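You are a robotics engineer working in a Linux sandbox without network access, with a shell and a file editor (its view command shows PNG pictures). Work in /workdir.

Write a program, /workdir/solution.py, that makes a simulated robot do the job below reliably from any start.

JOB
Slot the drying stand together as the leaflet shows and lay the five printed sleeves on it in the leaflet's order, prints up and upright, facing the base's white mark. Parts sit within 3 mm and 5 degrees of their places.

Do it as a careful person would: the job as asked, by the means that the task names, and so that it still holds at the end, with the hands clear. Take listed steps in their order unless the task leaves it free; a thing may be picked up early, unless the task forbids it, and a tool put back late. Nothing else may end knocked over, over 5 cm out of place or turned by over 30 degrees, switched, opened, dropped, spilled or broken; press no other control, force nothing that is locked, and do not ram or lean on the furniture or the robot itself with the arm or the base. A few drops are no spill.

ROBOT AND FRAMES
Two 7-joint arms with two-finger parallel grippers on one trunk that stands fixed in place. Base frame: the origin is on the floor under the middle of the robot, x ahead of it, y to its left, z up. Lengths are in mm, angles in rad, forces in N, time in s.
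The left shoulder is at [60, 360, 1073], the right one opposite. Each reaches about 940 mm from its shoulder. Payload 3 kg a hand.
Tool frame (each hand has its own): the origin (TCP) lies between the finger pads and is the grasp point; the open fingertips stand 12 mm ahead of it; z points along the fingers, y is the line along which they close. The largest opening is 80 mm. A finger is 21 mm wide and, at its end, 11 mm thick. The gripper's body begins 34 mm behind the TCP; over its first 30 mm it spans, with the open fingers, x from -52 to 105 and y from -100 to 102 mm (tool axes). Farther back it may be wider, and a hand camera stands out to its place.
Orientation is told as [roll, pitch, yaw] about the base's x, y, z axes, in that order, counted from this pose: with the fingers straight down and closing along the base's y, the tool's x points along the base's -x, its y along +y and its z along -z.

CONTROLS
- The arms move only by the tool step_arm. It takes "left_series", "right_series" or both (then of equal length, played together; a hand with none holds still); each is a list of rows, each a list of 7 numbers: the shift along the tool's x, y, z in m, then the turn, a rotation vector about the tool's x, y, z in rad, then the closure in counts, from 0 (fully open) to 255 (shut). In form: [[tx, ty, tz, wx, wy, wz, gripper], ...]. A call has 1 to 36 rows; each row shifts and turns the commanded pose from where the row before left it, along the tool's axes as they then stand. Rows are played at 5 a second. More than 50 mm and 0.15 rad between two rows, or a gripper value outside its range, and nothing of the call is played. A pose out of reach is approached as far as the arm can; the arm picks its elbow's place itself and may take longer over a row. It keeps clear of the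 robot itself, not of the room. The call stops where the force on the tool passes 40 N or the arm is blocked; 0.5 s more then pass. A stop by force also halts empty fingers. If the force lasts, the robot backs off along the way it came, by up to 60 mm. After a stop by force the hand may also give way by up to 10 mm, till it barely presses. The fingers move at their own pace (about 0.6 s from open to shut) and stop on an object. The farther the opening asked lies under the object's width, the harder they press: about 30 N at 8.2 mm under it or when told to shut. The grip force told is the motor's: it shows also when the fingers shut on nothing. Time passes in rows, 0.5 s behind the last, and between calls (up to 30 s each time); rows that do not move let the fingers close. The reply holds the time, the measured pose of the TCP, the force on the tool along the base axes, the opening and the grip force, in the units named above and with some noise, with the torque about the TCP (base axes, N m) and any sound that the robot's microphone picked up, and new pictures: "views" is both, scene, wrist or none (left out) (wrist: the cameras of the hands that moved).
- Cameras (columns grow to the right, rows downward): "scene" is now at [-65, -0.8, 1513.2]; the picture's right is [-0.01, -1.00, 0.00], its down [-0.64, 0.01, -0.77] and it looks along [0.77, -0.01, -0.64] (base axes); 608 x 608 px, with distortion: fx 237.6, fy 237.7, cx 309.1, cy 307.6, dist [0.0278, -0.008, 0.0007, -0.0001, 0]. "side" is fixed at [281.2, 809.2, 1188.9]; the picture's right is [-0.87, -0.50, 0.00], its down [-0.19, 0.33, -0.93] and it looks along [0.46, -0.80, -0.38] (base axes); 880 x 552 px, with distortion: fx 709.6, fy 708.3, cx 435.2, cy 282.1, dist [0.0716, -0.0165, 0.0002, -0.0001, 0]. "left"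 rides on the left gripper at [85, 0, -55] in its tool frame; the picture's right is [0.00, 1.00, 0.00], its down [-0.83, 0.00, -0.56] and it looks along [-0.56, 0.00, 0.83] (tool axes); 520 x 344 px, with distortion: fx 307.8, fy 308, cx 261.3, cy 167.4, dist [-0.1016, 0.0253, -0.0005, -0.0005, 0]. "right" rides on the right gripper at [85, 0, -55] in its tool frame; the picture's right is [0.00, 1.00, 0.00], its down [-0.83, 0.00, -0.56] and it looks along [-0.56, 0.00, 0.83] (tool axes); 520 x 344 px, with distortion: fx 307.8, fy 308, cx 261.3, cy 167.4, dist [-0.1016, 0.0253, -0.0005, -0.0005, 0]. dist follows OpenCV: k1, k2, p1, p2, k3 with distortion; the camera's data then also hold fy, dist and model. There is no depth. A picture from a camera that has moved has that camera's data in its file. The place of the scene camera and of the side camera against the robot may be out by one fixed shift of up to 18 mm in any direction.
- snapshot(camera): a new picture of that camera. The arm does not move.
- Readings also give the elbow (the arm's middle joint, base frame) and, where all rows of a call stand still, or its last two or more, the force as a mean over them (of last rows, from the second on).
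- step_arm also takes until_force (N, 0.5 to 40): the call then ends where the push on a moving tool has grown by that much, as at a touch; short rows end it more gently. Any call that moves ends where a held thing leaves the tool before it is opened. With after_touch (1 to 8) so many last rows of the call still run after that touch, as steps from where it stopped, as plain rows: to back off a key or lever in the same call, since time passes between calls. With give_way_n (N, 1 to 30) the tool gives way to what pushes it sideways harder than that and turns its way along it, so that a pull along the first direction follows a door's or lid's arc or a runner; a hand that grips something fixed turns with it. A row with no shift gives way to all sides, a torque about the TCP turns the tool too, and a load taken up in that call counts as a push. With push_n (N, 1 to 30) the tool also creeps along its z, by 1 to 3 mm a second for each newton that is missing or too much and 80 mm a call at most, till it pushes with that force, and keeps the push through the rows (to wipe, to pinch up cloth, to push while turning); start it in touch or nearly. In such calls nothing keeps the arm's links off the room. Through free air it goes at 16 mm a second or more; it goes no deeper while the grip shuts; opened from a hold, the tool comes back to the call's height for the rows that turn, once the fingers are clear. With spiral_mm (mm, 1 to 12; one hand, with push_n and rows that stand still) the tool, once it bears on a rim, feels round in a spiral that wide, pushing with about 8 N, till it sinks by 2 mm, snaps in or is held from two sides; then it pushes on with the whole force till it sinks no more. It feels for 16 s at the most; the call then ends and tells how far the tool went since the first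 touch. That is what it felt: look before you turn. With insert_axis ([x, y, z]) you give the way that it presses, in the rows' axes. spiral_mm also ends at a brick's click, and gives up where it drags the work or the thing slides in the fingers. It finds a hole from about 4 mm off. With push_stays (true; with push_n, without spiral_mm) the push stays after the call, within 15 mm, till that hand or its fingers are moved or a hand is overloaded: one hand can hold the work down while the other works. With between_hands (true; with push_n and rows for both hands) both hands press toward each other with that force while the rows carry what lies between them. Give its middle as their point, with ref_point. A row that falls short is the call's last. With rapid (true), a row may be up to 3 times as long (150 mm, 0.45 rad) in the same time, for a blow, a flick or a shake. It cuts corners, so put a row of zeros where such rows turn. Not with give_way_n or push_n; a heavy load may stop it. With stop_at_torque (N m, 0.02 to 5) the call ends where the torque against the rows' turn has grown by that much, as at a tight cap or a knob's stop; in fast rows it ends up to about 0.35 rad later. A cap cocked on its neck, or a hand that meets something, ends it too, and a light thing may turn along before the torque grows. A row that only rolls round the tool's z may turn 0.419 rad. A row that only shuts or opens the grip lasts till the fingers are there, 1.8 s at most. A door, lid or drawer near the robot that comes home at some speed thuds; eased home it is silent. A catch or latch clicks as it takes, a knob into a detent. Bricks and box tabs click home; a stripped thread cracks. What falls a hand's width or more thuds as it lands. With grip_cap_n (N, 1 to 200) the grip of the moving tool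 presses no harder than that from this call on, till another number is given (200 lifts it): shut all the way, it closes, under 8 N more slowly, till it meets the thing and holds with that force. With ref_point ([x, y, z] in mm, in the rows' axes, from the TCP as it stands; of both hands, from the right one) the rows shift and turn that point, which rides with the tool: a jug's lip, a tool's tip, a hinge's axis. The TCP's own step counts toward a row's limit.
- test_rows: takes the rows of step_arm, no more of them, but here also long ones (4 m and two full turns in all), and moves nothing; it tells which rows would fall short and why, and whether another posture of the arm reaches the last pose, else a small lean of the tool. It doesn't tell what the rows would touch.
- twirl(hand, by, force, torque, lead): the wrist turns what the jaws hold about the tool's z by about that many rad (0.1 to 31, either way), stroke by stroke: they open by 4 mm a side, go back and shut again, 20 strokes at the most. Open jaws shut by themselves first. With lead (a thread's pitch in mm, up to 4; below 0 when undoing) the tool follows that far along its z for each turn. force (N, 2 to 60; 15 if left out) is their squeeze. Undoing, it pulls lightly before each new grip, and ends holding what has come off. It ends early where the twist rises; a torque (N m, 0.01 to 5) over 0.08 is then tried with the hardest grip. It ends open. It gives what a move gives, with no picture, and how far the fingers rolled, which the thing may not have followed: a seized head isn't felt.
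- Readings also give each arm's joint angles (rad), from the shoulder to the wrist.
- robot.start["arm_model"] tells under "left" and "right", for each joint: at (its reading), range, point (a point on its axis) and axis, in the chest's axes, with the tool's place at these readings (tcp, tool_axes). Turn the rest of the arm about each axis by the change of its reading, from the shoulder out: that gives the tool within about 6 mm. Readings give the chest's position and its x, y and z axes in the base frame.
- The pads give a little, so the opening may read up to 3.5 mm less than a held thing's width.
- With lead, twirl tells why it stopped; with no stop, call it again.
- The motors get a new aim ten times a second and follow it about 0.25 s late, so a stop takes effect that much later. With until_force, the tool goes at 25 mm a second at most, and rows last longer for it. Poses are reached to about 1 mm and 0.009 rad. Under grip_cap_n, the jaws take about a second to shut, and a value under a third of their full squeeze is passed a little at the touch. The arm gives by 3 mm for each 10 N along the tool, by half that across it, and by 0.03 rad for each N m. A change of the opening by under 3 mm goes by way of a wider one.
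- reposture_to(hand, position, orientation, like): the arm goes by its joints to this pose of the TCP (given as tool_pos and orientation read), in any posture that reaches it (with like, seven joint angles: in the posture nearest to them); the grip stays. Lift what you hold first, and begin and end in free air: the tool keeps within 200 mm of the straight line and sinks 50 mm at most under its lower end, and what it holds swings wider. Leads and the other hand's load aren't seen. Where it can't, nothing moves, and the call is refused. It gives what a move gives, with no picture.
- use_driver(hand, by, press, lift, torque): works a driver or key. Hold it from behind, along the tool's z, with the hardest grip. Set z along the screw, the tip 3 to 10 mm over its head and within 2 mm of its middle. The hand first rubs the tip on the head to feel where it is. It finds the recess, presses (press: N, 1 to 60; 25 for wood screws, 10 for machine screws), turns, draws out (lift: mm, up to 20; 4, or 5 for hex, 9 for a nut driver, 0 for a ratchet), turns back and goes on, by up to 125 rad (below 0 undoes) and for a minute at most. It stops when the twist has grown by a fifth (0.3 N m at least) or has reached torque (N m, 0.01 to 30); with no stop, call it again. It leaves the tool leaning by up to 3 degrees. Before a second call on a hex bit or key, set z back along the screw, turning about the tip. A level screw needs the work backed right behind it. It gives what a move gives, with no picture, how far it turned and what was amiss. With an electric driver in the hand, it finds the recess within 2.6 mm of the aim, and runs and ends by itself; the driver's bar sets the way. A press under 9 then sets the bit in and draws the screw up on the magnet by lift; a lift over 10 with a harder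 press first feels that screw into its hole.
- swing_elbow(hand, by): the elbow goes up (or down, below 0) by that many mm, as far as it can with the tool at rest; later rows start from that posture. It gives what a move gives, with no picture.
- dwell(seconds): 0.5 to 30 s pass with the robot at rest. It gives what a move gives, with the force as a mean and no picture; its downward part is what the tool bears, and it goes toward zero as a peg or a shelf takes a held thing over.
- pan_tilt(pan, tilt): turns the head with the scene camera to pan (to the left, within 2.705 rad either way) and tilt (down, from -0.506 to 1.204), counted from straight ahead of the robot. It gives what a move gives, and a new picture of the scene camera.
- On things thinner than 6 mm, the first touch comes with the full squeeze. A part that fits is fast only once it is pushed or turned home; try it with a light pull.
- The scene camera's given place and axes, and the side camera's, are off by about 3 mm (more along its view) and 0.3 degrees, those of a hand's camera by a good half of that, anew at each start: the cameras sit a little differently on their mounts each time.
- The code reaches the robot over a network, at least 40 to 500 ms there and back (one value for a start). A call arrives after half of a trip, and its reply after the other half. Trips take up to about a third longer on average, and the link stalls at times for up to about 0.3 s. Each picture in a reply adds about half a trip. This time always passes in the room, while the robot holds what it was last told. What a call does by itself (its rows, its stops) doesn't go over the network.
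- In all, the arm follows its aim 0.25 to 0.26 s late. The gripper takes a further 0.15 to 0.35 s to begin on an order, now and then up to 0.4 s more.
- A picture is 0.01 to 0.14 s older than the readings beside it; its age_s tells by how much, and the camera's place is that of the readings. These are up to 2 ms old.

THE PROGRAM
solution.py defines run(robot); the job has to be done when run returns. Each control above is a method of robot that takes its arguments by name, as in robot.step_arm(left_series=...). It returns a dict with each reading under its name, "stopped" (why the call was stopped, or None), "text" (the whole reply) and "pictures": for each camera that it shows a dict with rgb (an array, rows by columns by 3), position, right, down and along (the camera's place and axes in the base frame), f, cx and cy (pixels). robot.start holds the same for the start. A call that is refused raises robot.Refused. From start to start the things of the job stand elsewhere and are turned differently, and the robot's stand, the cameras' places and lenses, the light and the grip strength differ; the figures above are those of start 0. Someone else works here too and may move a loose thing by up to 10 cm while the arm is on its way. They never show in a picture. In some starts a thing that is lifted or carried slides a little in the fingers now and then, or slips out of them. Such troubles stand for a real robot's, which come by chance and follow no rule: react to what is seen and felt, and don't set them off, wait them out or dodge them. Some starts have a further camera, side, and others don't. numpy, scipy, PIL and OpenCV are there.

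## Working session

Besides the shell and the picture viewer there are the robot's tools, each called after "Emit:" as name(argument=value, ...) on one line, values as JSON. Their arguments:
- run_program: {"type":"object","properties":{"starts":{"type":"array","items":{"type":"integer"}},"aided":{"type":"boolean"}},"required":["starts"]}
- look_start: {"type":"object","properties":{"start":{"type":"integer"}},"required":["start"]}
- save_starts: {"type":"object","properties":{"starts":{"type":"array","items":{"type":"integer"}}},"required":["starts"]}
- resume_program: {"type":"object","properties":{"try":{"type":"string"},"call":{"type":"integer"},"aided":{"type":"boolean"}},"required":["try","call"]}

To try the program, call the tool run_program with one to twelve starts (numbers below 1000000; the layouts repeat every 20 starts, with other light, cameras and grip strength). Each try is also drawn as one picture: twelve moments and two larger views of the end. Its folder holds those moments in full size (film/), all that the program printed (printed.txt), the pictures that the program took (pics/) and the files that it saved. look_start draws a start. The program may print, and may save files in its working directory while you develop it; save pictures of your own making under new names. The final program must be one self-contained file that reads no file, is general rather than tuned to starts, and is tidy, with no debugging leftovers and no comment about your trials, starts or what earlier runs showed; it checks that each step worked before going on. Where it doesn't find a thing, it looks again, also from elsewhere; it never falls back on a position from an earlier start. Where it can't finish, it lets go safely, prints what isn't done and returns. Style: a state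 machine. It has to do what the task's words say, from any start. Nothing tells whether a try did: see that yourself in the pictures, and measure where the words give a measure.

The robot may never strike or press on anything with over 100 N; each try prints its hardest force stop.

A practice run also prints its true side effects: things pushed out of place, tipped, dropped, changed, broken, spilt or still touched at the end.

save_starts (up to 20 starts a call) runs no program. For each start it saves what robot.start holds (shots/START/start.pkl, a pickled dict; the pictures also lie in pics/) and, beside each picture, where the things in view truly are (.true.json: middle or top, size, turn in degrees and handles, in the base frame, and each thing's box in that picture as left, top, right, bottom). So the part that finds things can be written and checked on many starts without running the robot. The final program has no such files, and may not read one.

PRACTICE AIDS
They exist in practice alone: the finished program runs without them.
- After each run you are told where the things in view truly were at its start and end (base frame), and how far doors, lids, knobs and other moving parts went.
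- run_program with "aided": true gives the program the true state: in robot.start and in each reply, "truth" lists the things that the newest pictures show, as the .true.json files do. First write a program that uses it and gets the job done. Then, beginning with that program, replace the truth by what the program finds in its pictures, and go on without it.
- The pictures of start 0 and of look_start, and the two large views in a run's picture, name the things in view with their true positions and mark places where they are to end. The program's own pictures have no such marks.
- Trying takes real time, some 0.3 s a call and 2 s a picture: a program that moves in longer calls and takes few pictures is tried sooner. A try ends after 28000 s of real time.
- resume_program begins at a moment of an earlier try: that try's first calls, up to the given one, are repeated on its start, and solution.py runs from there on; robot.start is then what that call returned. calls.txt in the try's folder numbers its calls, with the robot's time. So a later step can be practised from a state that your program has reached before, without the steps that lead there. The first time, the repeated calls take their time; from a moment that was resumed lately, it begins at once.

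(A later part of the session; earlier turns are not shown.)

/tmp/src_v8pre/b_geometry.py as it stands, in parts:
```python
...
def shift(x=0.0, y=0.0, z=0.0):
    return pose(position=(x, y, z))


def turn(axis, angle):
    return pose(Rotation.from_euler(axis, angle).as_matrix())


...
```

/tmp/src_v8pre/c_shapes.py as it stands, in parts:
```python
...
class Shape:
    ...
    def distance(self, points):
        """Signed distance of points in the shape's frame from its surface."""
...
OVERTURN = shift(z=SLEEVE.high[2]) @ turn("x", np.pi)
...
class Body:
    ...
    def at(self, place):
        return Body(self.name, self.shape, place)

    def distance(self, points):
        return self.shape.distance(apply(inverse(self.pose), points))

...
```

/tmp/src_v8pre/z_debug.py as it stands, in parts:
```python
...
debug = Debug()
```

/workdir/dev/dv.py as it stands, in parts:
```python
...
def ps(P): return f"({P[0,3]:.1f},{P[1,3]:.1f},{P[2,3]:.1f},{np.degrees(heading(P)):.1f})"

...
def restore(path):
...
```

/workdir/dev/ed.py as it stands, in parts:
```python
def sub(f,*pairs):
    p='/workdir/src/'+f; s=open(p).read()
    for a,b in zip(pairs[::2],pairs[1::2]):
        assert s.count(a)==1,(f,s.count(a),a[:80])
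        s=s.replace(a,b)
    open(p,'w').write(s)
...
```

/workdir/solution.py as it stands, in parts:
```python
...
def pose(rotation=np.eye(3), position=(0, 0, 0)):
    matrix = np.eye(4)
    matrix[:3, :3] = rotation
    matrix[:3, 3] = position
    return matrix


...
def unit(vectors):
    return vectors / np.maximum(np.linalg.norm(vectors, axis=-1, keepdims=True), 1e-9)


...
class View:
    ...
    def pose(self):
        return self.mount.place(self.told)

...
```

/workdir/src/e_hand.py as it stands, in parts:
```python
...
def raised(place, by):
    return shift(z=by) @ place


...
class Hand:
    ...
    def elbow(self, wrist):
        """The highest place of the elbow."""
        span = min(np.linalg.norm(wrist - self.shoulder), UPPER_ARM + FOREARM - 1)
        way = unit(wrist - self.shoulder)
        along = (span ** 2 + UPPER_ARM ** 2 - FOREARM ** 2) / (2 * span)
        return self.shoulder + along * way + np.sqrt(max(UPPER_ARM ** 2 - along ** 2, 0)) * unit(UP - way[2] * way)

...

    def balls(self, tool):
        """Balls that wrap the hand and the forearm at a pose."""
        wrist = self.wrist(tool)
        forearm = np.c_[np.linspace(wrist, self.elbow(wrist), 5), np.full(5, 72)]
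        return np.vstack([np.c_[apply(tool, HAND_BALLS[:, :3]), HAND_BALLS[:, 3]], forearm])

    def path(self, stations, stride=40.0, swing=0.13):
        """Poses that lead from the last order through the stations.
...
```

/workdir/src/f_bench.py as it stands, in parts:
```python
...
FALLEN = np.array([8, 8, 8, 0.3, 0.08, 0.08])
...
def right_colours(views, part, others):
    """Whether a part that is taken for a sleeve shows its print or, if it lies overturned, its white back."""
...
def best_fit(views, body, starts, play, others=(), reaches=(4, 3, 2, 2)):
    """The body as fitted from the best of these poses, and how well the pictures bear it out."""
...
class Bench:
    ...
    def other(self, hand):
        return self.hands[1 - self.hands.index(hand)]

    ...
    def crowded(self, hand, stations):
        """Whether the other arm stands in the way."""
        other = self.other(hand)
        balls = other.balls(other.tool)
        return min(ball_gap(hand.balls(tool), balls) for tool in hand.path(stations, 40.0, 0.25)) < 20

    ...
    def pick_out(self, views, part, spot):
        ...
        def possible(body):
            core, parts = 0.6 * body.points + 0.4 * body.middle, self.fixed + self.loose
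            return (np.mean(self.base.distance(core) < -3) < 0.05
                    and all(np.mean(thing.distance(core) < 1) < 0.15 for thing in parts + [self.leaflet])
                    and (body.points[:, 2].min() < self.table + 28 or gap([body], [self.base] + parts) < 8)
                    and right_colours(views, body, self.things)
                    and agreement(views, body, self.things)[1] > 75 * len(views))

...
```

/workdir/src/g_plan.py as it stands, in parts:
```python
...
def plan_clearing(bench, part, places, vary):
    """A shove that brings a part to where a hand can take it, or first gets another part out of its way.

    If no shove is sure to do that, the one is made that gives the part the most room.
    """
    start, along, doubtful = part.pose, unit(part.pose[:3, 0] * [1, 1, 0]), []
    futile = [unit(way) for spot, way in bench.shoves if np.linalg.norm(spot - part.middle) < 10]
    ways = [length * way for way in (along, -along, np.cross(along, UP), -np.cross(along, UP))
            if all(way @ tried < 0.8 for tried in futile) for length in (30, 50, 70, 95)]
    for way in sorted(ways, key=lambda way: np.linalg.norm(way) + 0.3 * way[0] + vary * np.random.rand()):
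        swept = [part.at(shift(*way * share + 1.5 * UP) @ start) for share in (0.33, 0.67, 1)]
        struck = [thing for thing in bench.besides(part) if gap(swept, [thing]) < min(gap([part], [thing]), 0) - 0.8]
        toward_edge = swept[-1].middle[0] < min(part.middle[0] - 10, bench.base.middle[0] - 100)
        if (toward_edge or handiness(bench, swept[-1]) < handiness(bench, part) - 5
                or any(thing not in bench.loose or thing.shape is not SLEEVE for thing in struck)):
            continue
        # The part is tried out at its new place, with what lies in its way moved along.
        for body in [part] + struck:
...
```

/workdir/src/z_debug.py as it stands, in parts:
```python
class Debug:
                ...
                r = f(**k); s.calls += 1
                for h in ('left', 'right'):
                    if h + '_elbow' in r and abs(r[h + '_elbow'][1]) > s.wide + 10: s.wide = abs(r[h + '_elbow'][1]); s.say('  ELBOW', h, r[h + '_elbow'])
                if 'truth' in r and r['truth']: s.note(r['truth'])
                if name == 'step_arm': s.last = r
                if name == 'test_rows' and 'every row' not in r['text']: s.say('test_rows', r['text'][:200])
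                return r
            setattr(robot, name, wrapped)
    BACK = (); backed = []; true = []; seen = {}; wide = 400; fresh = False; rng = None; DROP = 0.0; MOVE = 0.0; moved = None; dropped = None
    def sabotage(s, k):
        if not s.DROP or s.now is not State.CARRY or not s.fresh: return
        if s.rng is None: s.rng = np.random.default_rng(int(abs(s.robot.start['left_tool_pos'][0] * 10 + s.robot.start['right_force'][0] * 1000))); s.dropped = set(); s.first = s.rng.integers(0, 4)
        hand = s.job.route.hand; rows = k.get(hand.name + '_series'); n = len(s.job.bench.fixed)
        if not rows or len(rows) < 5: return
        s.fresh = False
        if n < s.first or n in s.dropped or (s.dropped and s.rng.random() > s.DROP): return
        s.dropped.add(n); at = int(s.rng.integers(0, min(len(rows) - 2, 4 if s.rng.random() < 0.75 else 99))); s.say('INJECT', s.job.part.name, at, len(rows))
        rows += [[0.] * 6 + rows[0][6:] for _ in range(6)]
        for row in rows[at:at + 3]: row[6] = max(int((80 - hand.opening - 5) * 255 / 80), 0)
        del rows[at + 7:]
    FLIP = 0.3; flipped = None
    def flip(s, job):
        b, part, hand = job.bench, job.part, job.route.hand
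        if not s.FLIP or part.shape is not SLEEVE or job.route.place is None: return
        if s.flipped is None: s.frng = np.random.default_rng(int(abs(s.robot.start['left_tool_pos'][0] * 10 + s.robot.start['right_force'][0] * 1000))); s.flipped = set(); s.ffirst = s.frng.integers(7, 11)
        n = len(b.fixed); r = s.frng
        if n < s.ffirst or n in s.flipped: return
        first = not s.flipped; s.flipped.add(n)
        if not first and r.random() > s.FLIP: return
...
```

```bash
cd /workdir && grep -v "  #" runs/037_start171/log.txt | awk '/INJECT/{f=1} f' | grep -v "^ *swing\|ELBOW\|^CHOOSE\|^ *stand\|^ *gone" | cut -c1-250 | head -40; ls runs/037_start171/*seek* | xargs -n1 basename | tr '\n' ' '
```

```text
   INJECT flip red
     NEW 314 red printed sleeve [590.0, -132.0, 1004.0] -130.0 23
     NEW 315 red printed sleeve [583.0, -5.0, 1007.0] 174.0 62
     NEW 316 red printed sleeve [564.0, 95.0, 1009.0] 179.0 90
     NEW 331 red printed sleeve [588.0, -67.0, 991.0] -49.0 131
     NEW 332 red printed sleeve [598.0, -201.0, 963.0] -1.0 172
     NEW 333 red printed sleeve [597.0, -225.0, 798.0] 11.0 179
     NEW 334 red printed sleeve [597.0, -225.0, 762.0] 11.0 180
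   SETBACK carry: injected flip
RECOVER red call=335 t=532.2 wall=368
FIND red call=338 t=536.5 wall=370
     best_fit stand 1 [('(564.9,95.9,767.5|-86.5,0.0)', 0.82)]
     best_fit red 9 [('(597.6,-224.6,763.8|10.8,179.2)', 0.94), ('(597.6,-224.6,763.8|-169.2,179.2)', 0.94), ('(597.6,-224.6,763.8|-169.2,179.3)', 0.94)]
     best_fit red 3 [('(597.6,-224.6,763.8|10.8,179.3)', 0.94), ('(597.6,-224.6,763.8|-169.2,179.3)', 0.94), ('(615.0,-221.2,763.9|-169.2,179.0)', 0.66)]
   sought red (597.6,-224.6,763.8|10.8,179.3) 0.94 643
   truth sought red printed sleeve [597.0, -225.0, 762.0] 11.0 180 mine [ 597.6 -224.6  762.3] (597.6,-224.6,763.8|10.8,179.3)
   hints red [[571.0, -312.0, 760.0], [451.0, -207.0, 760.0], [724.0, -210.0, 760.0], [556.0, -99.0, 760.0]]
   inspect []
   inspect []
   inspect []
   inspect []
   inspect []
   inspect []
   inspect []
   inspect []
   inspect []
   SETBACK find: no red is to be seen
RECOVER red call=388 t=623.4 wall=445
FIND red call=391 t=628.5 wall=447
     best_fit stand 1 [('(564.7,96.1,767.5|-86.5,0.0)', 0.78)]
     best_fit red 12 [('(597.4,-224.5,764.1|-169.2,179.6)', 0.91), ('(597.4,-224.5,764.1|10.8,179.6)', 0.91), ('(575.3,-228.8,764.2|-169.2,179.7)', 0.55)]
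     best_fit red 3 [('(597.4,-224.5,764.1|10.8,179.7)', 0.91), ('(597.4,-224.5,764.1|-169.2,179.7)', 0.91), ('(581.9,-227.5,764.2|10.8,179.7)', 0.5)]
   sought red (597.4,-224.5,764.1|10.8,179.7) 0.91 634
   truth sought red printed sleeve [597.0, -225.0, 762.0] 11.0 180 mine [ 597.4 -224.5  762.6] (597.4,-224.5,764.1|10.8,179.7)
   hints red [[571.0, -315.0, 760.0], [454.0, -210.0, 760.0], [727.0, -210.0, 760.0], [559.0, -102.0, 760.0]]
   inspect []
   inspect []
   inspect []
   inspect []
   inspect []
d0357_seek.jpg d0357_seek.pkl d0403_seek.jpg d0403_seek.pkl d0449_seek.jpg d0449_seek.pkl d0498_seek.jpg d0498_seek.pkl d0549_seek.jpg d0549_seek.pkl d0596_seek.jpg d0596_seek.pkl d0644_seek.jpg d0644_seek.pkl d0695_seek.jpg d0695_seek.pkl d0746_seek.jpg d0746_seek.pkl d0796_seek.jpg d0796_seek.pkl d0847_seek.jpg d0847_seek.pkl 
```

View /workdir/runs/037_start162/d0611_seek.jpg

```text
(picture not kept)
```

View /workdir/runs/037_start171/d0357_seek.jpg

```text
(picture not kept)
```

```bash
cd /workdir && cat > /tmp/t171.py <<'E'
import sys
sys.path.insert(0,'dev')
from dv import *
b,views,part,D=restore('runs/037_start171/d0357_seek.pkl')
body=part.at(shift(597.6,-224.6,763.8)@turn('z',np.radians(10.8))@OVERTURN@shift(z=-3)@shift(z=0))
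f=b.pick_out(views,part,D['spot']); print(f)
body,sh=best_fit(views,part,[raised(body.pose,d) for d in (-3,0,3)],FALLEN,b.things); print(sh,debug.ps(body.pose))
core=0.6*body.points+0.4*body.middle
for t in b.loose: d=t.distance(core); print(t.name,debug.ps(t.pose),np.mean(d<1),np.mean(d<0),np.mean(d<-0.3))
print(right_colours(views,body,b.things))
E
python3 /tmp/t171.py; grep -n "OVERTURN =" src/*.py; grep -v "best_fit\|truth\|NEW" runs/037_start167/log.txt | grep -B14 -A8 "near the other arm); the commanded pose is now the measured one $" | cut -c1-220 | head -50
```

```text
     best_fit red 9 [('(597.6,-224.6,763.8|10.8,179.2)', np.float64(0.94)), ('(597.6,-224.6,763.8|-169.2,179.2)', np.float64(0.94)), ('(597.6,-224.6,763.8|-169.2,179.3)', np.float64(0.94))]
     best_fit red 3 [('(597.6,-224.6,763.8|10.8,179.3)', np.float64(0.94)), ('(597.6,-224.6,763.8|-169.2,179.3)', np.float64(0.94)), ('(615.0,-221.2,763.9|-169.2,179.0)', np.float64(0.66))]
   sought red (597.6,-224.6,763.8|10.8,179.3) 0.94 643
   truth sought red printed sleeve [597.0, -225.0, 762.0] 11.0 180 mine [ 597.6 -224.6  762.3] (597.6,-224.6,763.8|10.8,179.3)
None
     best_fit red 3 [('(597.6,-224.6,763.8|10.8,179.3)', np.float64(0.94)), ('(597.6,-224.6,763.8|10.8,179.3)', np.float64(0.94)), ('(597.6,-224.6,763.8|10.8,179.3)', np.float64(0.94))]
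0.943220853011438 (597.6,-224.6,763.8|10.8,179.3)
orange (658.0,-209.8,758.5|-90.2,0.3) 0.19337979094076654 0.12020905923344948 0.12020905923344948
green (454.0,-209.9,758.4|-90.0,0.2) 0.0 0.0 0.0
purple (726.3,-209.6,758.5|-90.5,0.3) 0.0 0.0 0.0
True
src/c_shapes.py:120:OVERTURN = shift(z=SLEEVE.high[2]) @ turn("x", np.pi)
```

```bash
cd /workdir && python3 - <<'E'
import sys; sys.path.insert(0,'dev')
from ed import *
sub('f_bench.py','np.mean(thing.distance(core) < 1) < 0.15','np.mean(thing.distance(core) < -0.6) < 0.2')
E
python3 /tmp/t171.py | grep -v best_fit; grep -v "best_fit\|truth\|NEW" runs/037_start167/log.txt | grep -B16 -A6 "SETBACK.*near the other" | cut -c1-220 | head -50; ls dev; ls /tmp/*.py
```

```text
   sought red (597.6,-224.6,763.8|10.8,179.3) 0.94 643
   truth sought red printed sleeve [597.0, -225.0, 762.0] 11.0 180 mine [ 597.6 -224.6  762.3] (597.6,-224.6,763.8|10.8,179.3)
   refit orange [0.07 0.29 -0.73|0.14 0.09 0.09] 0.98
   refit green [-0.08 -0.11 -0.70|0.77 0.07 0.01] 0.99
   refit purple [0.23 0.17 -0.64|0.11 0.18 0.36] 0.98
<dv.Body object at 0x7fbe57e780b0>
0.6366965610515312 (597.7,-224.6,766.5|10.8,176.7)
orange (658.3,-209.9,757.8|-90.1,0.1) 0.0 0.0 0.0
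green (453.8,-209.8,757.7|-90.0,0.6) 0.0 0.0 0.0
purple (726.4,-209.8,757.9|-90.1,0.1) 0.0 0.0 0.0
red (597.6,-224.6,763.8|10.8,179.3) 0.47735191637630664 0.2073170731707317 0.2073170731707317
True
     #340 right n=2 to [ 603.3 -126.3  981.6] err [-1.4  0.1 -0.4] [-0.03  0.14 -0.01] F[-0.1, -0.2, 0.0] open 52.7 g0.0    
     #341 right n=1 to [ 601.9 -126.2  981.2] err [0.5 0.3 0.3] [-0.03 -0.06 -0.18] F[0.0, -0.3, 0.0] open 52.7 g0.1    
     #342 left n=1 to [ 580.8  -53.  1022.1] err [ 0.   0.2 -0.3] [0.06 0.   0.02] F[0.9, 0.3, -0.2] open 42.8 g27.6    
   held blue moved [-0.68 -0.10 -0.15|-0.77 0.57 -0.11] 0.89 [[0.92, 287.0], [0.87, 45.0]]
     #343 right n=10 to [603.8 -80.7 981.9] err [1.8 1.  1. ] [-0.08 -0.03 -0.03] F[-1.1, 0.2, 0.0] open 52.7 g0.0 {'until_force': 5}   
     #344 right n=1 to [603.8 -80.7 981.9] err [ 0.9 -0.2  0.1] [-0.08 -0.03 -0.03] F[0.7, 0.4, 0.5] open 52.7 g0.0    
     #345 right n=5 to [603.9 -66.2 981.9] err [-0.4  0.5 -0.2] [-0.08 -0.03 -0.03] F[0.0, 0.3, -0.1] open 52.7 g0.1 {'until_force': 5}   
     #346 right n=3 to [603.8 -66.1 981.9] err [-0.1  0.1 -0.3] [ 0.43  0.04 -0.05] F[0.1, 0.4, 0.8] open 43.4 g27.5    
     #347 left n=3 to [ 580.8  -53.  1022.1] err [ 0.   0.3 -0.3] [0.06 0.   0.07] F[-0.1, -0.2, -1.6] open 55.1 g0.1    
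     #348 left n=9 to [ 580.5   77.  1022.2] err [ 0.5  0.1 -0.9] [ 0.09 -0.06  0.02] F[-0.9, -0.4, -0.6] open 55.1 g0.0    
CARRY blue call=348 t=660.4 wall=438
     #349 left n=18 to [ 403.   283.6 1061.3] err [-0.2  0.9  0.8] [-0.27  0.09  0.28] F[0.4, -0.2, -0.1] open 55.1 g0.1    
     #350 left n=8 to [ 320.  380. 1080.] err [-0.5 -0.4 -0.4] [ 0.17 -0.12 -0.34] F[-0.3, -0.6, 0.5] open 55.1 g0.1    
     #351 right n=15 to [672.2 -90.1 963.7] err [ 0.7 -0.4 -0.3] [ 0.33 -0.1   0.07] F[0.1, 0.3, -0.2] open 43.4 g27.5    
     #352 right n=6 to [690.4 -96.5 879. ] err [-1.1 -0.2 -0. ] [-0.   -0.   -0.41] F[-0.3, 0.2, 0.1] open 43.4 g27.3    
     #354 left n=10 to [ 560.    66.7 1065.4] err [-23.8  29.8  -0.8] [1.31 1.74 4.33] F[-0.3, 0.1, -1.4] open 80.0 g0.0  stopped in row 10 (left hand): the arm was blocked (arm near the other arm); the commanded pose is
   SETBACK carry: the left arm has not arrived: stopped in row 10 (left hand): the arm was blocked (arm near the other arm); the commanded pose is now the measured one
RECOVER blue call=354 t=676.8 wall=449
     #355 left n=3 to [ 536.2   96.5 1064.6] err [-0.3  0.8  1.2] [ 0.01 -0.16  0.02] F[-0.9, 1.2, -0.2] open 80.0 g0.1    
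     #356 left n=4 to [ 531.   101.2 1098.9] err [-1.2  0.2  0.8] [ 0.01 -0.16  0.02] F[-0.1, -0.5, 0.0] open 80.0 g0.0    
     #357 right n=3 to [689.3 -96.7 909. ] err [-0.4 -0.5  0.6] [-0.11  0.12 -0.  ] F[-0.3, 0.3, -0.3] open 43.4 g26.8    
     #358 left n=9 to [ 320.  380. 1080.] err [-1.8  0.3  0.5] [-0.29 -0.4   0.11] F[0.0, -0.8, -1.0] open 80.0 g0.0    
CARRY blue call=358 t=683.7 wall=453
audit.py
build.py
cam.py
dv.py
ed.py
exp.py
feas.py
leaf.png
lg.py
lib0.py
m.png
m2.png
mont.py
ok.py
pl.py
replay.py
scenes0.png
scenes1.png
sides0.png
sides1.png
sk.py
st.py
t_flip.py
t_seek.py
t_survey.py
t_survey.sh
t_survey0.py
t_watch.py
unused.py
x1.py
x2.py
/tmp/a.py
/tmp/a179.py
/tmp/a180.py
/tmp/b.py
/tmp/b180.py
/tmp/c.py
/tmp/c180.py
/tmp/c2.py
/tmp/c3.py
/tmp/c4.py
/tmp/ck.py
/tmp/d0.py
/tmp/e1.py
/tmp/e2.py
/tmp/e3.py
/tmp/e4.py
/tmp/e5.py
/tmp/e6.py
/tmp/el.py
/tmp/final_032.py
/tmp/hue.py
/tmp/k.py
/tmp/kin.py
/tmp/l.py
/tmp/lf.py
/tmp/mk.py
/tmp/pg.py
/tmp/r.py
/tmp/reach.py
/tmp/s1.py
/tmp/s2.py
/tmp/s3.py
/tmp/t.py
/tmp/t0.py
/tmp/t1.py
/tmp/t171.py
/tmp/t2.py
/tmp/v.py
/tmp/x.py
```

```bash
cd /workdir && python3 - <<'E'
import sys; sys.path.insert(0,'dev')
from ed import *
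sub('e_hand.py','''    def balls(self, tool):
        """Balls that wrap the hand and the forearm at a pose."""
        wrist = self.wrist(tool)
        forearm = np.c_[np.linspace(wrist, self.elbow(wrist), 5), np.full(5, 72)]
''','''    def balls(self, tool, elbow=None):
        """Balls that wrap the hand and the forearm at a pose."""
        wrist = self.wrist(tool)
        forearm = np.c_[np.linspace(wrist, self.elbow(wrist) if elbow is None else elbow, 5), np.full(5, 72)]
''')
sub('f_bench.py','balls = other.balls(other.tool)','balls = other.balls(other.tool, other.readings[other.name + "_elbow"])')
sub('g_plan.py','''    start, along, doubtful = part.pose, unit(part.pose[:3, 0] * [1, 1, 0]), []
    futile''','''    def cost(way):
        repeats = sum(unit(way) @ unit(tried) > 0.8 for _, tried in bench.shoves)
        return np.linalg.norm(way) + 0.3 * way[0] + 45 * repeats + vary * np.random.rand()

    start, along, doubtful = part.pose, unit(part.pose[:3, 0] * [1, 1, 0]), []
    futile''','for way in sorted(ways, key=lambda way: np.linalg.norm(way) + 0.3 * way[0] + vary * np.random.rand()):','for way in sorted(ways, key=cost):')
sub('z_debug.py','FLIP = 0.3','FLIP = 0.0','DROP = 0.0','DROP = 0.3')
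E
python3 dev/build.py && python3 -m py_compile solution.py
```

```text
2210 lines
```

Emit:
run_program(starts=[160,161,165,168,169,172,174,178], aided=true)

```text
start 160: the program ran to its end; ended at 1559 s after 774 calls; force stops 0; side effects: none; picture: runs/038_start160/film.png
truly, at the start (base frame, mm): stand base middle [730.0, -9.0, 753.0], turned -4.0 degrees; cross bearer middle [762.0, 274.0, 772.0], turned 0.0 degrees; cross bearer middle [762.0, 238.0, 772.0], turned 0.0 degrees; cross bearer middle [762.0, 202.0, 772.0], turned 0.0 degrees; toothed rail middle [762.0, 346.0, 776.0], turned 0.0 degrees; side guard middle [762.0, 418.0, 776.0], turned 0.0 degrees; toothed rail middle [762.0, 310.0, 776.0], turned 0.0 degrees; side guard middle [762.0, 382.0, 776.0], turned 0.0 degrees; orange printed sleeve middle [842.0, -330.0, 759.0], turned -93.0 degrees; green printed sleeve middle [639.0, -318.0, 759.0], turned -93.0 degrees; purple printed sleeve middle [910.0, -333.0, 759.0], turned -93.0 degrees; red printed sleeve middle [775.0, -326.0, 759.0], turned -93.0 degrees; blue printed sleeve middle [707.0, -322.0, 759.0], turned -93.0 degrees; slat board middle [762.0, 310.0, 749.0], turned -90.0 degrees
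truly, at the end (base frame, mm): stand base middle [715.0, -9.0, 753.0], turned -3.0 degrees; cross bearer middle [709.0, -108.0, 779.0], turned -3.0 degrees; cross bearer middle [715.0, -8.0, 779.0], turned -3.0 degrees; cross bearer middle [721.0, 91.0, 779.0], turned -3.0 degrees; toothed rail middle [645.0, -4.0, 803.0], turned 87.0 degrees; side guard middle [848.0, -16.0, 803.0], turned -93.0 degrees; toothed rail middle [785.0, -12.0, 803.0], turned 87.0 degrees; side guard middle [582.0, -1.0, 803.0], turned -93.0 degrees; orange printed sleeve middle [710.0, -105.0, 821.0], turned -3.0 degrees; green printed sleeve middle [713.0, -55.0, 821.0], turned -3.0 degrees; purple printed sleeve middle [716.0, -5.0, 821.0], turned -3.0 degrees; red printed sleeve middle [719.0, 45.0, 821.0], turned -3.0 degrees; blue printed sleeve middle [721.0, 95.0, 821.0], turned -3.0 degrees
carry: the bearer has left the fingers
carry: the bearer has left the fingers
carry: the rail has left the fingers
shove: the rail has to be moved
pick: the red has left the fingers
shove: the orange has to be moved
shove: the orange has to be moved
shove: the purple has to be moved
shove: the green has to be moved
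carry: the green has left the fingers
shove: the green has to be moved
shove: the green has to be moved
shove: the green has to be moved
all done

start 161: the program ran to its end; ended at 1073 s after 531 calls; force stops 0; side effects: none; picture: runs/038_start161/film.png
truly, at the start (base frame, mm): stand base middle [459.0, 39.0, 753.0], turned -91.0 degrees; cross bearer middle [462.0, 324.0, 772.0], turned 0.0 degrees; cross bearer middle [462.0, 288.0, 772.0], turned 0.0 degrees; cross bearer middle [462.0, 252.0, 772.0], turned 0.0 degrees; toothed rail middle [462.0, 396.0, 776.0], turned 0.0 degrees; side guard middle [462.0, 468.0, 776.0], turned 0.0 degrees; toothed rail middle [462.0, 360.0, 776.0], turned 0.0 degrees; side guard middle [462.0, 432.0, 776.0], turned 0.0 degrees; orange printed sleeve middle [528.0, -263.0, 759.0], turned -90.0 degrees; green printed sleeve middle [324.0, -263.0, 759.0], turned -90.0 degrees; purple printed sleeve middle [596.0, -263.0, 759.0], turned -90.0 degrees; red printed sleeve middle [460.0, -263.0, 759.0], turned -90.0 degrees; blue printed sleeve middle [392.0, -263.0, 759.0], turned -90.0 degrees; sleeve board middle [460.0, -263.0, 749.0], turned -90.0 degrees; slat board middle [462.0, 360.0, 749.0], turned -90.0 degrees; leaflet middle [798.0, 75.0, 873.0], turned -92.0 degrees
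truly, at the end (base frame, mm): stand base middle [459.0, 39.0, 753.0], turned -91.0 degrees; cross bearer middle [358.0, 41.0, 779.0], turned -91.0 degrees; cross bearer middle [458.0, 39.0, 779.0], turned -91.0 degrees; cross bearer middle [558.0, 37.0, 779.0], turned -91.0 degrees; toothed rail middle [457.0, -31.0, 803.0], turned -1.0 degrees; side guard middle [456.0, -94.0, 803.0], turned -1.0 degrees; toothed rail middle [460.0, 109.0, 803.0], turned -1.0 degrees; side guard middle [461.0, 172.0, 803.0], turned 179.0 degrees; orange printed sleeve middle [362.0, 40.0, 821.0], turned -91.0 degrees; green printed sleeve middle [412.0, 38.0, 821.0], turned -91.0 degrees; purple printed sleeve middle [462.0, 36.0, 821.0], turned -91.0 degrees; red printed sleeve middle [512.0, 36.0, 821.0], turned -91.0 degrees; blue printed sleeve middle [562.0, 36.0, 821.0], turned -91.0 degrees; slat board middle [462.0, 360.0, 749.0], turned -90.0 degrees; sleeve board middle [460.0, -263.0, 749.0], turned -90.0 degrees
carry: the bearer has left the fingers
carry: the guard has left the fingers
carry: the red has left the fingers
all done

start 165: the program ran to its end; ended at 897 s after 508 calls; force stops 0; side effects: none; picture: runs/038_start165/film.png
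truly, at the start (base frame, mm): stand base middle [486.0, 113.0, 753.0], turned -90.0 degrees; cross bearer middle [462.0, 374.0, 772.0], turned 0.0 degrees; cross bearer middle [462.0, 338.0, 772.0], turned 0.0 degrees; cross bearer middle [462.0, 302.0, 772.0], turned 0.0 degrees; toothed rail middle [462.0, 446.0, 776.0], turned 0.0 degrees; side guard middle [462.0, 518.0, 776.0], turned 0.0 degrees; toothed rail middle [462.0, 410.0, 776.0], turned 0.0 degrees; side guard middle [462.0, 482.0, 776.0], turned 0.0 degrees; orange printed sleeve middle [537.0, -221.0, 759.0], turned -88.0 degrees; green printed sleeve middle [333.0, -228.0, 759.0], turned -88.0 degrees; purple printed sleeve middle [605.0, -218.0, 759.0], turned -88.0 degrees; red printed sleeve middle [469.0, -223.0, 759.0], turned -88.0 degrees; blue printed sleeve middle [401.0, -226.0, 759.0], turned -88.0 degrees; slat board middle [462.0, 410.0, 749.0], turned -90.0 degrees; sleeve board middle [469.0, -223.0, 749.0], turned -88.0 degrees; leaflet middle [788.0, 82.0, 873.0], turned -90.0 degrees
truly, at the end (base frame, mm): stand base middle [486.0, 113.0, 753.0], turned -90.0 degrees; cross bearer middle [387.0, 112.0, 779.0], turned -90.0 degrees; cross bearer middle [487.0, 112.0, 779.0], turned -90.0 degrees; cross bearer middle [587.0, 113.0, 779.0], turned -90.0 degrees; toothed rail middle [487.0, 42.0, 803.0], turned 0.0 degrees; side guard middle [488.0, -21.0, 803.0], turned -180.0 degrees; toothed rail middle [487.0, 182.0, 803.0], turned 0.0 degrees; side guard middle [486.0, 245.0, 803.0], turned 0.0 degrees; orange printed sleeve middle [390.0, 112.0, 821.0], turned -90.0 degrees; green printed sleeve middle [440.0, 110.0, 821.0], turned -90.0 degrees; purple printed sleeve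 middle [490.0, 111.0, 821.0], turned -90.0 degrees; red printed sleeve middle [540.0, 111.0, 821.0], turned -90.0 degrees; blue printed sleeve middle [590.0, 112.0, 821.0], turned -90.0 degrees; slat board middle [462.0, 410.0, 749.0], turned -90.0 degrees; sleeve board middle [469.0, -223.0, 749.0], turned -88.0 degrees
carry: the bearer has left the fingers
carry: the guard has left the fingers
all done

start 168: the program ran to its end; ended at 932 s after 588 calls; force stops 0; side effects: none; picture: runs/038_start168/film.png
truly, at the start (base frame, mm): stand base middle [564.0, -60.0, 753.0], turned -93.0 degrees; cross bearer middle [562.0, 224.0, 772.0], turned 0.0 degrees; cross bearer middle [562.0, 188.0, 772.0], turned 0.0 degrees; cross bearer middle [562.0, 152.0, 772.0], turned 0.0 degrees; toothed rail middle [562.0, 296.0, 776.0], turned 0.0 degrees; side guard middle [562.0, 368.0, 776.0], turned 0.0 degrees; toothed rail middle [562.0, 260.0, 776.0], turned 0.0 degrees; side guard middle [562.0, 332.0, 776.0], turned 0.0 degrees; orange printed sleeve middle [654.0, -372.0, 759.0], turned -92.0 degrees; green printed sleeve middle [450.0, -364.0, 759.0], turned -92.0 degrees; purple printed sleeve middle [722.0, -374.0, 759.0], turned -92.0 degrees; red printed sleeve middle [586.0, -369.0, 759.0], turned -92.0 degrees; blue printed sleeve middle [518.0, -367.0, 759.0], turned -92.0 degrees; slat board middle [562.0, 260.0, 749.0], turned -90.0 degrees; sleeve board middle [586.0, -369.0, 749.0], turned -92.0 degrees; leaflet middle [913.0, -23.0, 873.0], turned -90.0 degrees
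truly, at the end (base frame, mm): stand base middle [564.0, -60.0, 753.0], turned -93.0 degrees; cross bearer middle [464.0, -56.0, 779.0], turned 87.0 degrees; cross bearer middle [564.0, -60.0, 779.0], turned 87.0 degrees; cross bearer middle [664.0, -65.0, 779.0], turned -93.0 degrees; toothed rail middle [561.0, -130.0, 803.0], turned -3.0 degrees; side guard middle [558.0, -193.0, 803.0], turned -3.0 degrees; toothed rail middle [568.0, 10.0, 803.0], turned -3.0 degrees; side guard middle [571.0, 72.0, 803.0], turned -3.0 degrees; orange printed sleeve middle [468.0, -56.0, 821.0], turned -93.0 degrees; green printed sleeve middle [518.0, -59.0, 821.0], turned -93.0 degrees; purple printed sleeve middle [568.0, -62.0, 821.0], turned -93.0 degrees; red printed sleeve middle [618.0, -63.0, 821.0], turned -93.0 degrees; blue printed sleeve middle [668.0, -65.0, 821.0], turned -93.0 degrees; sleeve board middle [586.0, -369.0, 749.0], turned -92.0 degrees; slat board middle [562.0, 260.0, 749.0], turned -90.0 degrees
carry: the bearer has left the fingers
carry: the bearer has left the fingers
carry: the rail has left the fingers
carry: the rail has left the fingers
carry: the red has left the fingers
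all done

start 169: the program ran to its end; ended at 935 s after 579 calls; force stops 0; side effects: none; picture: runs/038_start169/film.png
truly, at the start (base frame, mm): stand base middle [497.0, -46.0, 753.0], turned -86.0 degrees; cross bearer middle [512.0, 224.0, 772.0], turned 0.0 degrees; cross bearer middle [512.0, 188.0, 772.0], turned 0.0 degrees; cross bearer middle [512.0, 152.0, 772.0], turned 0.0 degrees; toothed rail middle [512.0, 296.0, 776.0], turned 0.0 degrees; side guard middle [512.0, 368.0, 776.0], turned 0.0 degrees; toothed rail middle [512.0, 260.0, 776.0], turned 0.0 degrees; side guard middle [512.0, 332.0, 776.0], turned 0.0 degrees; orange printed sleeve middle [592.0, -387.0, 759.0], turned -92.0 degrees; green printed sleeve middle [388.0, -379.0, 759.0], turned -92.0 degrees; purple printed sleeve middle [660.0, -389.0, 759.0], turned -92.0 degrees; red printed sleeve middle [524.0, -384.0, 759.0], turned -92.0 degrees; blue printed sleeve middle [456.0, -381.0, 759.0], turned -92.0 degrees; slat board middle [512.0, 260.0, 749.0], turned -90.0 degrees; sleeve board middle [524.0, -384.0, 749.0], turned -92.0 degrees; leaflet middle [824.0, -38.0, 873.0], turned -87.0 degrees
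truly, at the end (base frame, mm): stand base middle [497.0, -46.0, 753.0], turned -86.0 degrees; cross bearer middle [398.0, -53.0, 779.0], turned -86.0 degrees; cross bearer middle [497.0, -46.0, 779.0], turned -86.0 degrees; cross bearer middle [597.0, -39.0, 779.0], turned -86.0 degrees; toothed rail middle [492.0, 24.0, 803.0], turned 4.0 degrees; side guard middle [507.0, -178.0, 803.0], turned 4.0 degrees; toothed rail middle [502.0, -116.0, 803.0], turned 4.0 degrees; side guard middle [488.0, 87.0, 803.0], turned 4.0 degrees; orange printed sleeve middle [401.0, -53.0, 821.0], turned -86.0 degrees; green printed sleeve middle [451.0, -50.0, 821.0], turned -86.0 degrees; purple printed sleeve middle [500.0, -45.0, 821.0], turned -86.0 degrees; red printed sleeve middle [550.0, -41.0, 821.0], turned -86.0 degrees; blue printed sleeve middle [600.0, -39.0, 821.0], turned -86.0 degrees; sleeve board middle [524.0, -384.0, 749.0], turned -92.0 degrees; slat board middle [512.0, 260.0, 749.0], turned -90.0 degrees; green t-shirt middle [548.0, 587.0, 766.0]
carry: the bearer has left the fingers
carry: the rail has left the fingers
carry: the rail has left the fingers
carry: the blue has left the fingers
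carry: the red has left the fingers
all done

start 172: the program ran to its end; ended at 1115 s after 642 calls; force stops 0; side effects: none; picture: runs/038_start172/film.png
truly, at the start (base frame, mm): stand base middle [591.0, 154.0, 753.0], turned -90.0 degrees; cross bearer middle [577.0, 420.0, 772.0], turned -2.0 degrees; cross bearer middle [576.0, 384.0, 772.0], turned -2.0 degrees; cross bearer middle [575.0, 348.0, 772.0], turned -2.0 degrees; toothed rail middle [579.0, 492.0, 776.0], turned -2.0 degrees; side guard middle [581.0, 564.0, 776.0], turned -2.0 degrees; toothed rail middle [578.0, 456.0, 776.0], turned -2.0 degrees; side guard middle [580.0, 528.0, 776.0], turned -2.0 degrees; orange printed sleeve middle [629.0, -162.0, 759.0], turned -85.0 degrees; green printed sleeve middle [426.0, -181.0, 759.0], turned -85.0 degrees; purple printed sleeve middle [697.0, -155.0, 759.0], turned -85.0 degrees; red printed sleeve middle [562.0, -168.0, 759.0], turned -85.0 degrees; blue printed sleeve middle [494.0, -175.0, 759.0], turned -85.0 degrees; sleeve board middle [562.0, -168.0, 749.0], turned -85.0 degrees; leaflet middle [913.0, 137.0, 873.0], turned -90.0 degrees; slat board middle [578.0, 456.0, 749.0], turned -92.0 degrees
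truly, at the end (base frame, mm): stand base middle [591.0, 154.0, 753.0], turned -90.0 degrees; cross bearer middle [490.0, 155.0, 779.0], turned -90.0 degrees; cross bearer middle [590.0, 155.0, 779.0], turned -90.0 degrees; cross bearer middle [690.0, 154.0, 779.0], turned -90.0 degrees; toothed rail middle [590.0, 85.0, 803.0], turned 0.0 degrees; side guard middle [589.0, 22.0, 803.0], turned 0.0 degrees; toothed rail middle [591.0, 224.0, 803.0], turned 0.0 degrees; side guard middle [591.0, 287.0, 803.0], turned 0.0 degrees; orange printed sleeve middle [494.0, 155.0, 821.0], turned -91.0 degrees; green printed sleeve middle [544.0, 154.0, 821.0], turned -91.0 degrees; purple printed sleeve middle [594.0, 154.0, 821.0], turned -91.0 degrees; red printed sleeve middle [644.0, 153.0, 821.0], turned -91.0 degrees; blue printed sleeve middle [694.0, 154.0, 821.0], turned -91.0 degrees; slat board middle [578.0, 456.0, 749.0], turned -92.0 degrees
carry: the bearer has left the fingers
carry: the rail has left the fingers
pick: the rail has left the fingers
carry: the guard has left the fingers
carry: the purple has left the fingers
carry: the green has left the fingers
carry: the orange has left the fingers
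all done

start 174: the program ran to its end; ended at 1048 s after 584 calls; force stops 0; side effects: none; picture: runs/038_start174/film.png
truly, at the start (base frame, mm): stand base middle [517.0, -2.0, 753.0], turned -93.0 degrees; cross bearer middle [512.0, 274.0, 772.0], turned 0.0 degrees; cross bearer middle [512.0, 238.0, 772.0], turned 0.0 degrees; cross bearer middle [512.0, 202.0, 772.0], turned 0.0 degrees; toothed rail middle [512.0, 346.0, 776.0], turned 0.0 degrees; side guard middle [512.0, 418.0, 776.0], turned 0.0 degrees; toothed rail middle [512.0, 310.0, 776.0], turned 0.0 degrees; side guard middle [512.0, 382.0, 776.0], turned 0.0 degrees; orange printed sleeve middle [567.0, -340.0, 759.0], turned -93.0 degrees; green printed sleeve middle [363.0, -330.0, 759.0], turned -93.0 degrees; purple printed sleeve middle [635.0, -343.0, 759.0], turned -93.0 degrees; red printed sleeve middle [499.0, -337.0, 759.0], turned -93.0 degrees; blue printed sleeve middle [431.0, -333.0, 759.0], turned -93.0 degrees; sleeve board middle [499.0, -337.0, 749.0], turned -93.0 degrees; leaflet middle [841.0, -9.0, 873.0], turned -88.0 degrees; slat board middle [512.0, 310.0, 749.0], turned -90.0 degrees
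truly, at the end (base frame, mm): stand base middle [517.0, -2.0, 753.0], turned -93.0 degrees; cross bearer middle [417.0, 4.0, 779.0], turned -93.0 degrees; cross bearer middle [517.0, -2.0, 779.0], turned -93.0 degrees; cross bearer middle [616.0, -7.0, 779.0], turned -93.0 degrees; toothed rail middle [512.0, -72.0, 803.0], turned -3.0 degrees; side guard middle [509.0, -134.0, 803.0], turned -3.0 degrees; toothed rail middle [520.0, 68.0, 803.0], turned -3.0 degrees; side guard middle [524.0, 131.0, 803.0], turned -3.0 degrees; orange printed sleeve middle [420.0, 2.0, 821.0], turned -93.0 degrees; green printed sleeve middle [470.0, 0.0, 821.0], turned -93.0 degrees; purple printed sleeve middle [520.0, -3.0, 821.0], turned -93.0 degrees; red printed sleeve middle [570.0, -6.0, 821.0], turned -93.0 degrees; blue printed sleeve middle [619.0, -8.0, 821.0], turned -93.0 degrees; sleeve board middle [499.0, -337.0, 749.0], turned -93.0 degrees; slat board middle [512.0, 310.0, 749.0], turned -90.0 degrees
carry: the rail has left the fingers
carry: the blue has left the fingers
carry: the purple has left the fingers
shove: the purple has to be moved
carry: the green has left the fingers
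carry: the orange has left the fingers
all done

start 178: the program ran to its end; ended at 1207 s after 699 calls; force stops 0; side effects: none; picture: runs/038_start178/film.png
truly, at the start (base frame, mm): stand base middle [574.0, 60.0, 753.0], turned 88.0 degrees; cross bearer middle [612.0, 324.0, 772.0], turned 0.0 degrees; cross bearer middle [612.0, 288.0, 772.0], turned 0.0 degrees; cross bearer middle [612.0, 252.0, 772.0], turned 0.0 degrees; toothed rail middle [612.0, 396.0, 776.0], turned 0.0 degrees; side guard middle [612.0, 468.0, 776.0], turned 0.0 degrees; toothed rail middle [612.0, 360.0, 776.0], turned 0.0 degrees; side guard middle [612.0, 432.0, 776.0], turned 0.0 degrees; orange printed sleeve middle [691.0, -281.0, 759.0], turned -90.0 degrees; green printed sleeve middle [487.0, -282.0, 759.0], turned -90.0 degrees; purple printed sleeve middle [759.0, -280.0, 759.0], turned -90.0 degrees; red printed sleeve middle [623.0, -281.0, 759.0], turned -90.0 degrees; blue printed sleeve middle [555.0, -282.0, 759.0], turned -90.0 degrees; sleeve board middle [623.0, -281.0, 749.0], turned -90.0 degrees; slat board middle [612.0, 360.0, 749.0], turned -90.0 degrees
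truly, at the end (base frame, mm): stand base middle [574.0, 60.0, 753.0], turned 88.0 degrees; cross bearer middle [474.0, 63.0, 779.0], turned -92.0 degrees; cross bearer middle [574.0, 60.0, 779.0], turned -92.0 degrees; cross bearer middle [674.0, 56.0, 779.0], turned -92.0 degrees; toothed rail middle [576.0, 129.0, 803.0], turned 178.0 degrees; side guard middle [570.0, -73.0, 803.0], turned 178.0 degrees; toothed rail middle [572.0, -10.0, 803.0], turned 178.0 degrees; side guard middle [578.0, 192.0, 803.0], turned -2.0 degrees; orange printed sleeve middle [671.0, 57.0, 821.0], turned 88.0 degrees; green printed sleeve middle [621.0, 59.0, 821.0], turned 88.0 degrees; purple printed sleeve middle [571.0, 60.0, 821.0], turned 88.0 degrees; red printed sleeve middle [521.0, 62.0, 821.0], turned 88.0 degrees; blue printed sleeve middle [471.0, 64.0, 821.0], turned 88.0 degrees; slat board middle [612.0, 361.0, 749.0], turned -90.0 degrees
carry: the bearer has left the fingers
carry: the rail has left the fingers
carry: the rail has left the fingers
shove: the rail has to be moved
shove: the guard has to be moved
carry: the guard has left the fingers
carry: the guard has left the fingers
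carry: the red has left the fingers
all done
```

```bash
cd /workdir && cp -r src /tmp/src_v8 && python3 - <<'E'
import sys; sys.path.insert(0,'dev')
from ed import *
sub('z_debug.py','FLIP = 0.0','FLIP = 0.3','DROP = 0.3','DROP = 0.0')
E
python3 dev/build.py && python3 -m py_compile solution.py; grep -c UNWIND runs/03[78]_*/log.txt
```

```text
2210 lines
runs/037_start162/log.txt:0
runs/037_start163/log.txt:0
runs/037_start164/log.txt:0
runs/037_start166/log.txt:0
runs/037_start167/log.txt:0
runs/037_start171/log.txt:0
runs/038_start160/log.txt:0
runs/038_start161/log.txt:0
runs/038_start165/log.txt:0
runs/038_start168/log.txt:0
runs/038_start169/log.txt:0
runs/038_start172/log.txt:0
runs/038_start174/log.txt:0
runs/038_start178/log.txt:0
```

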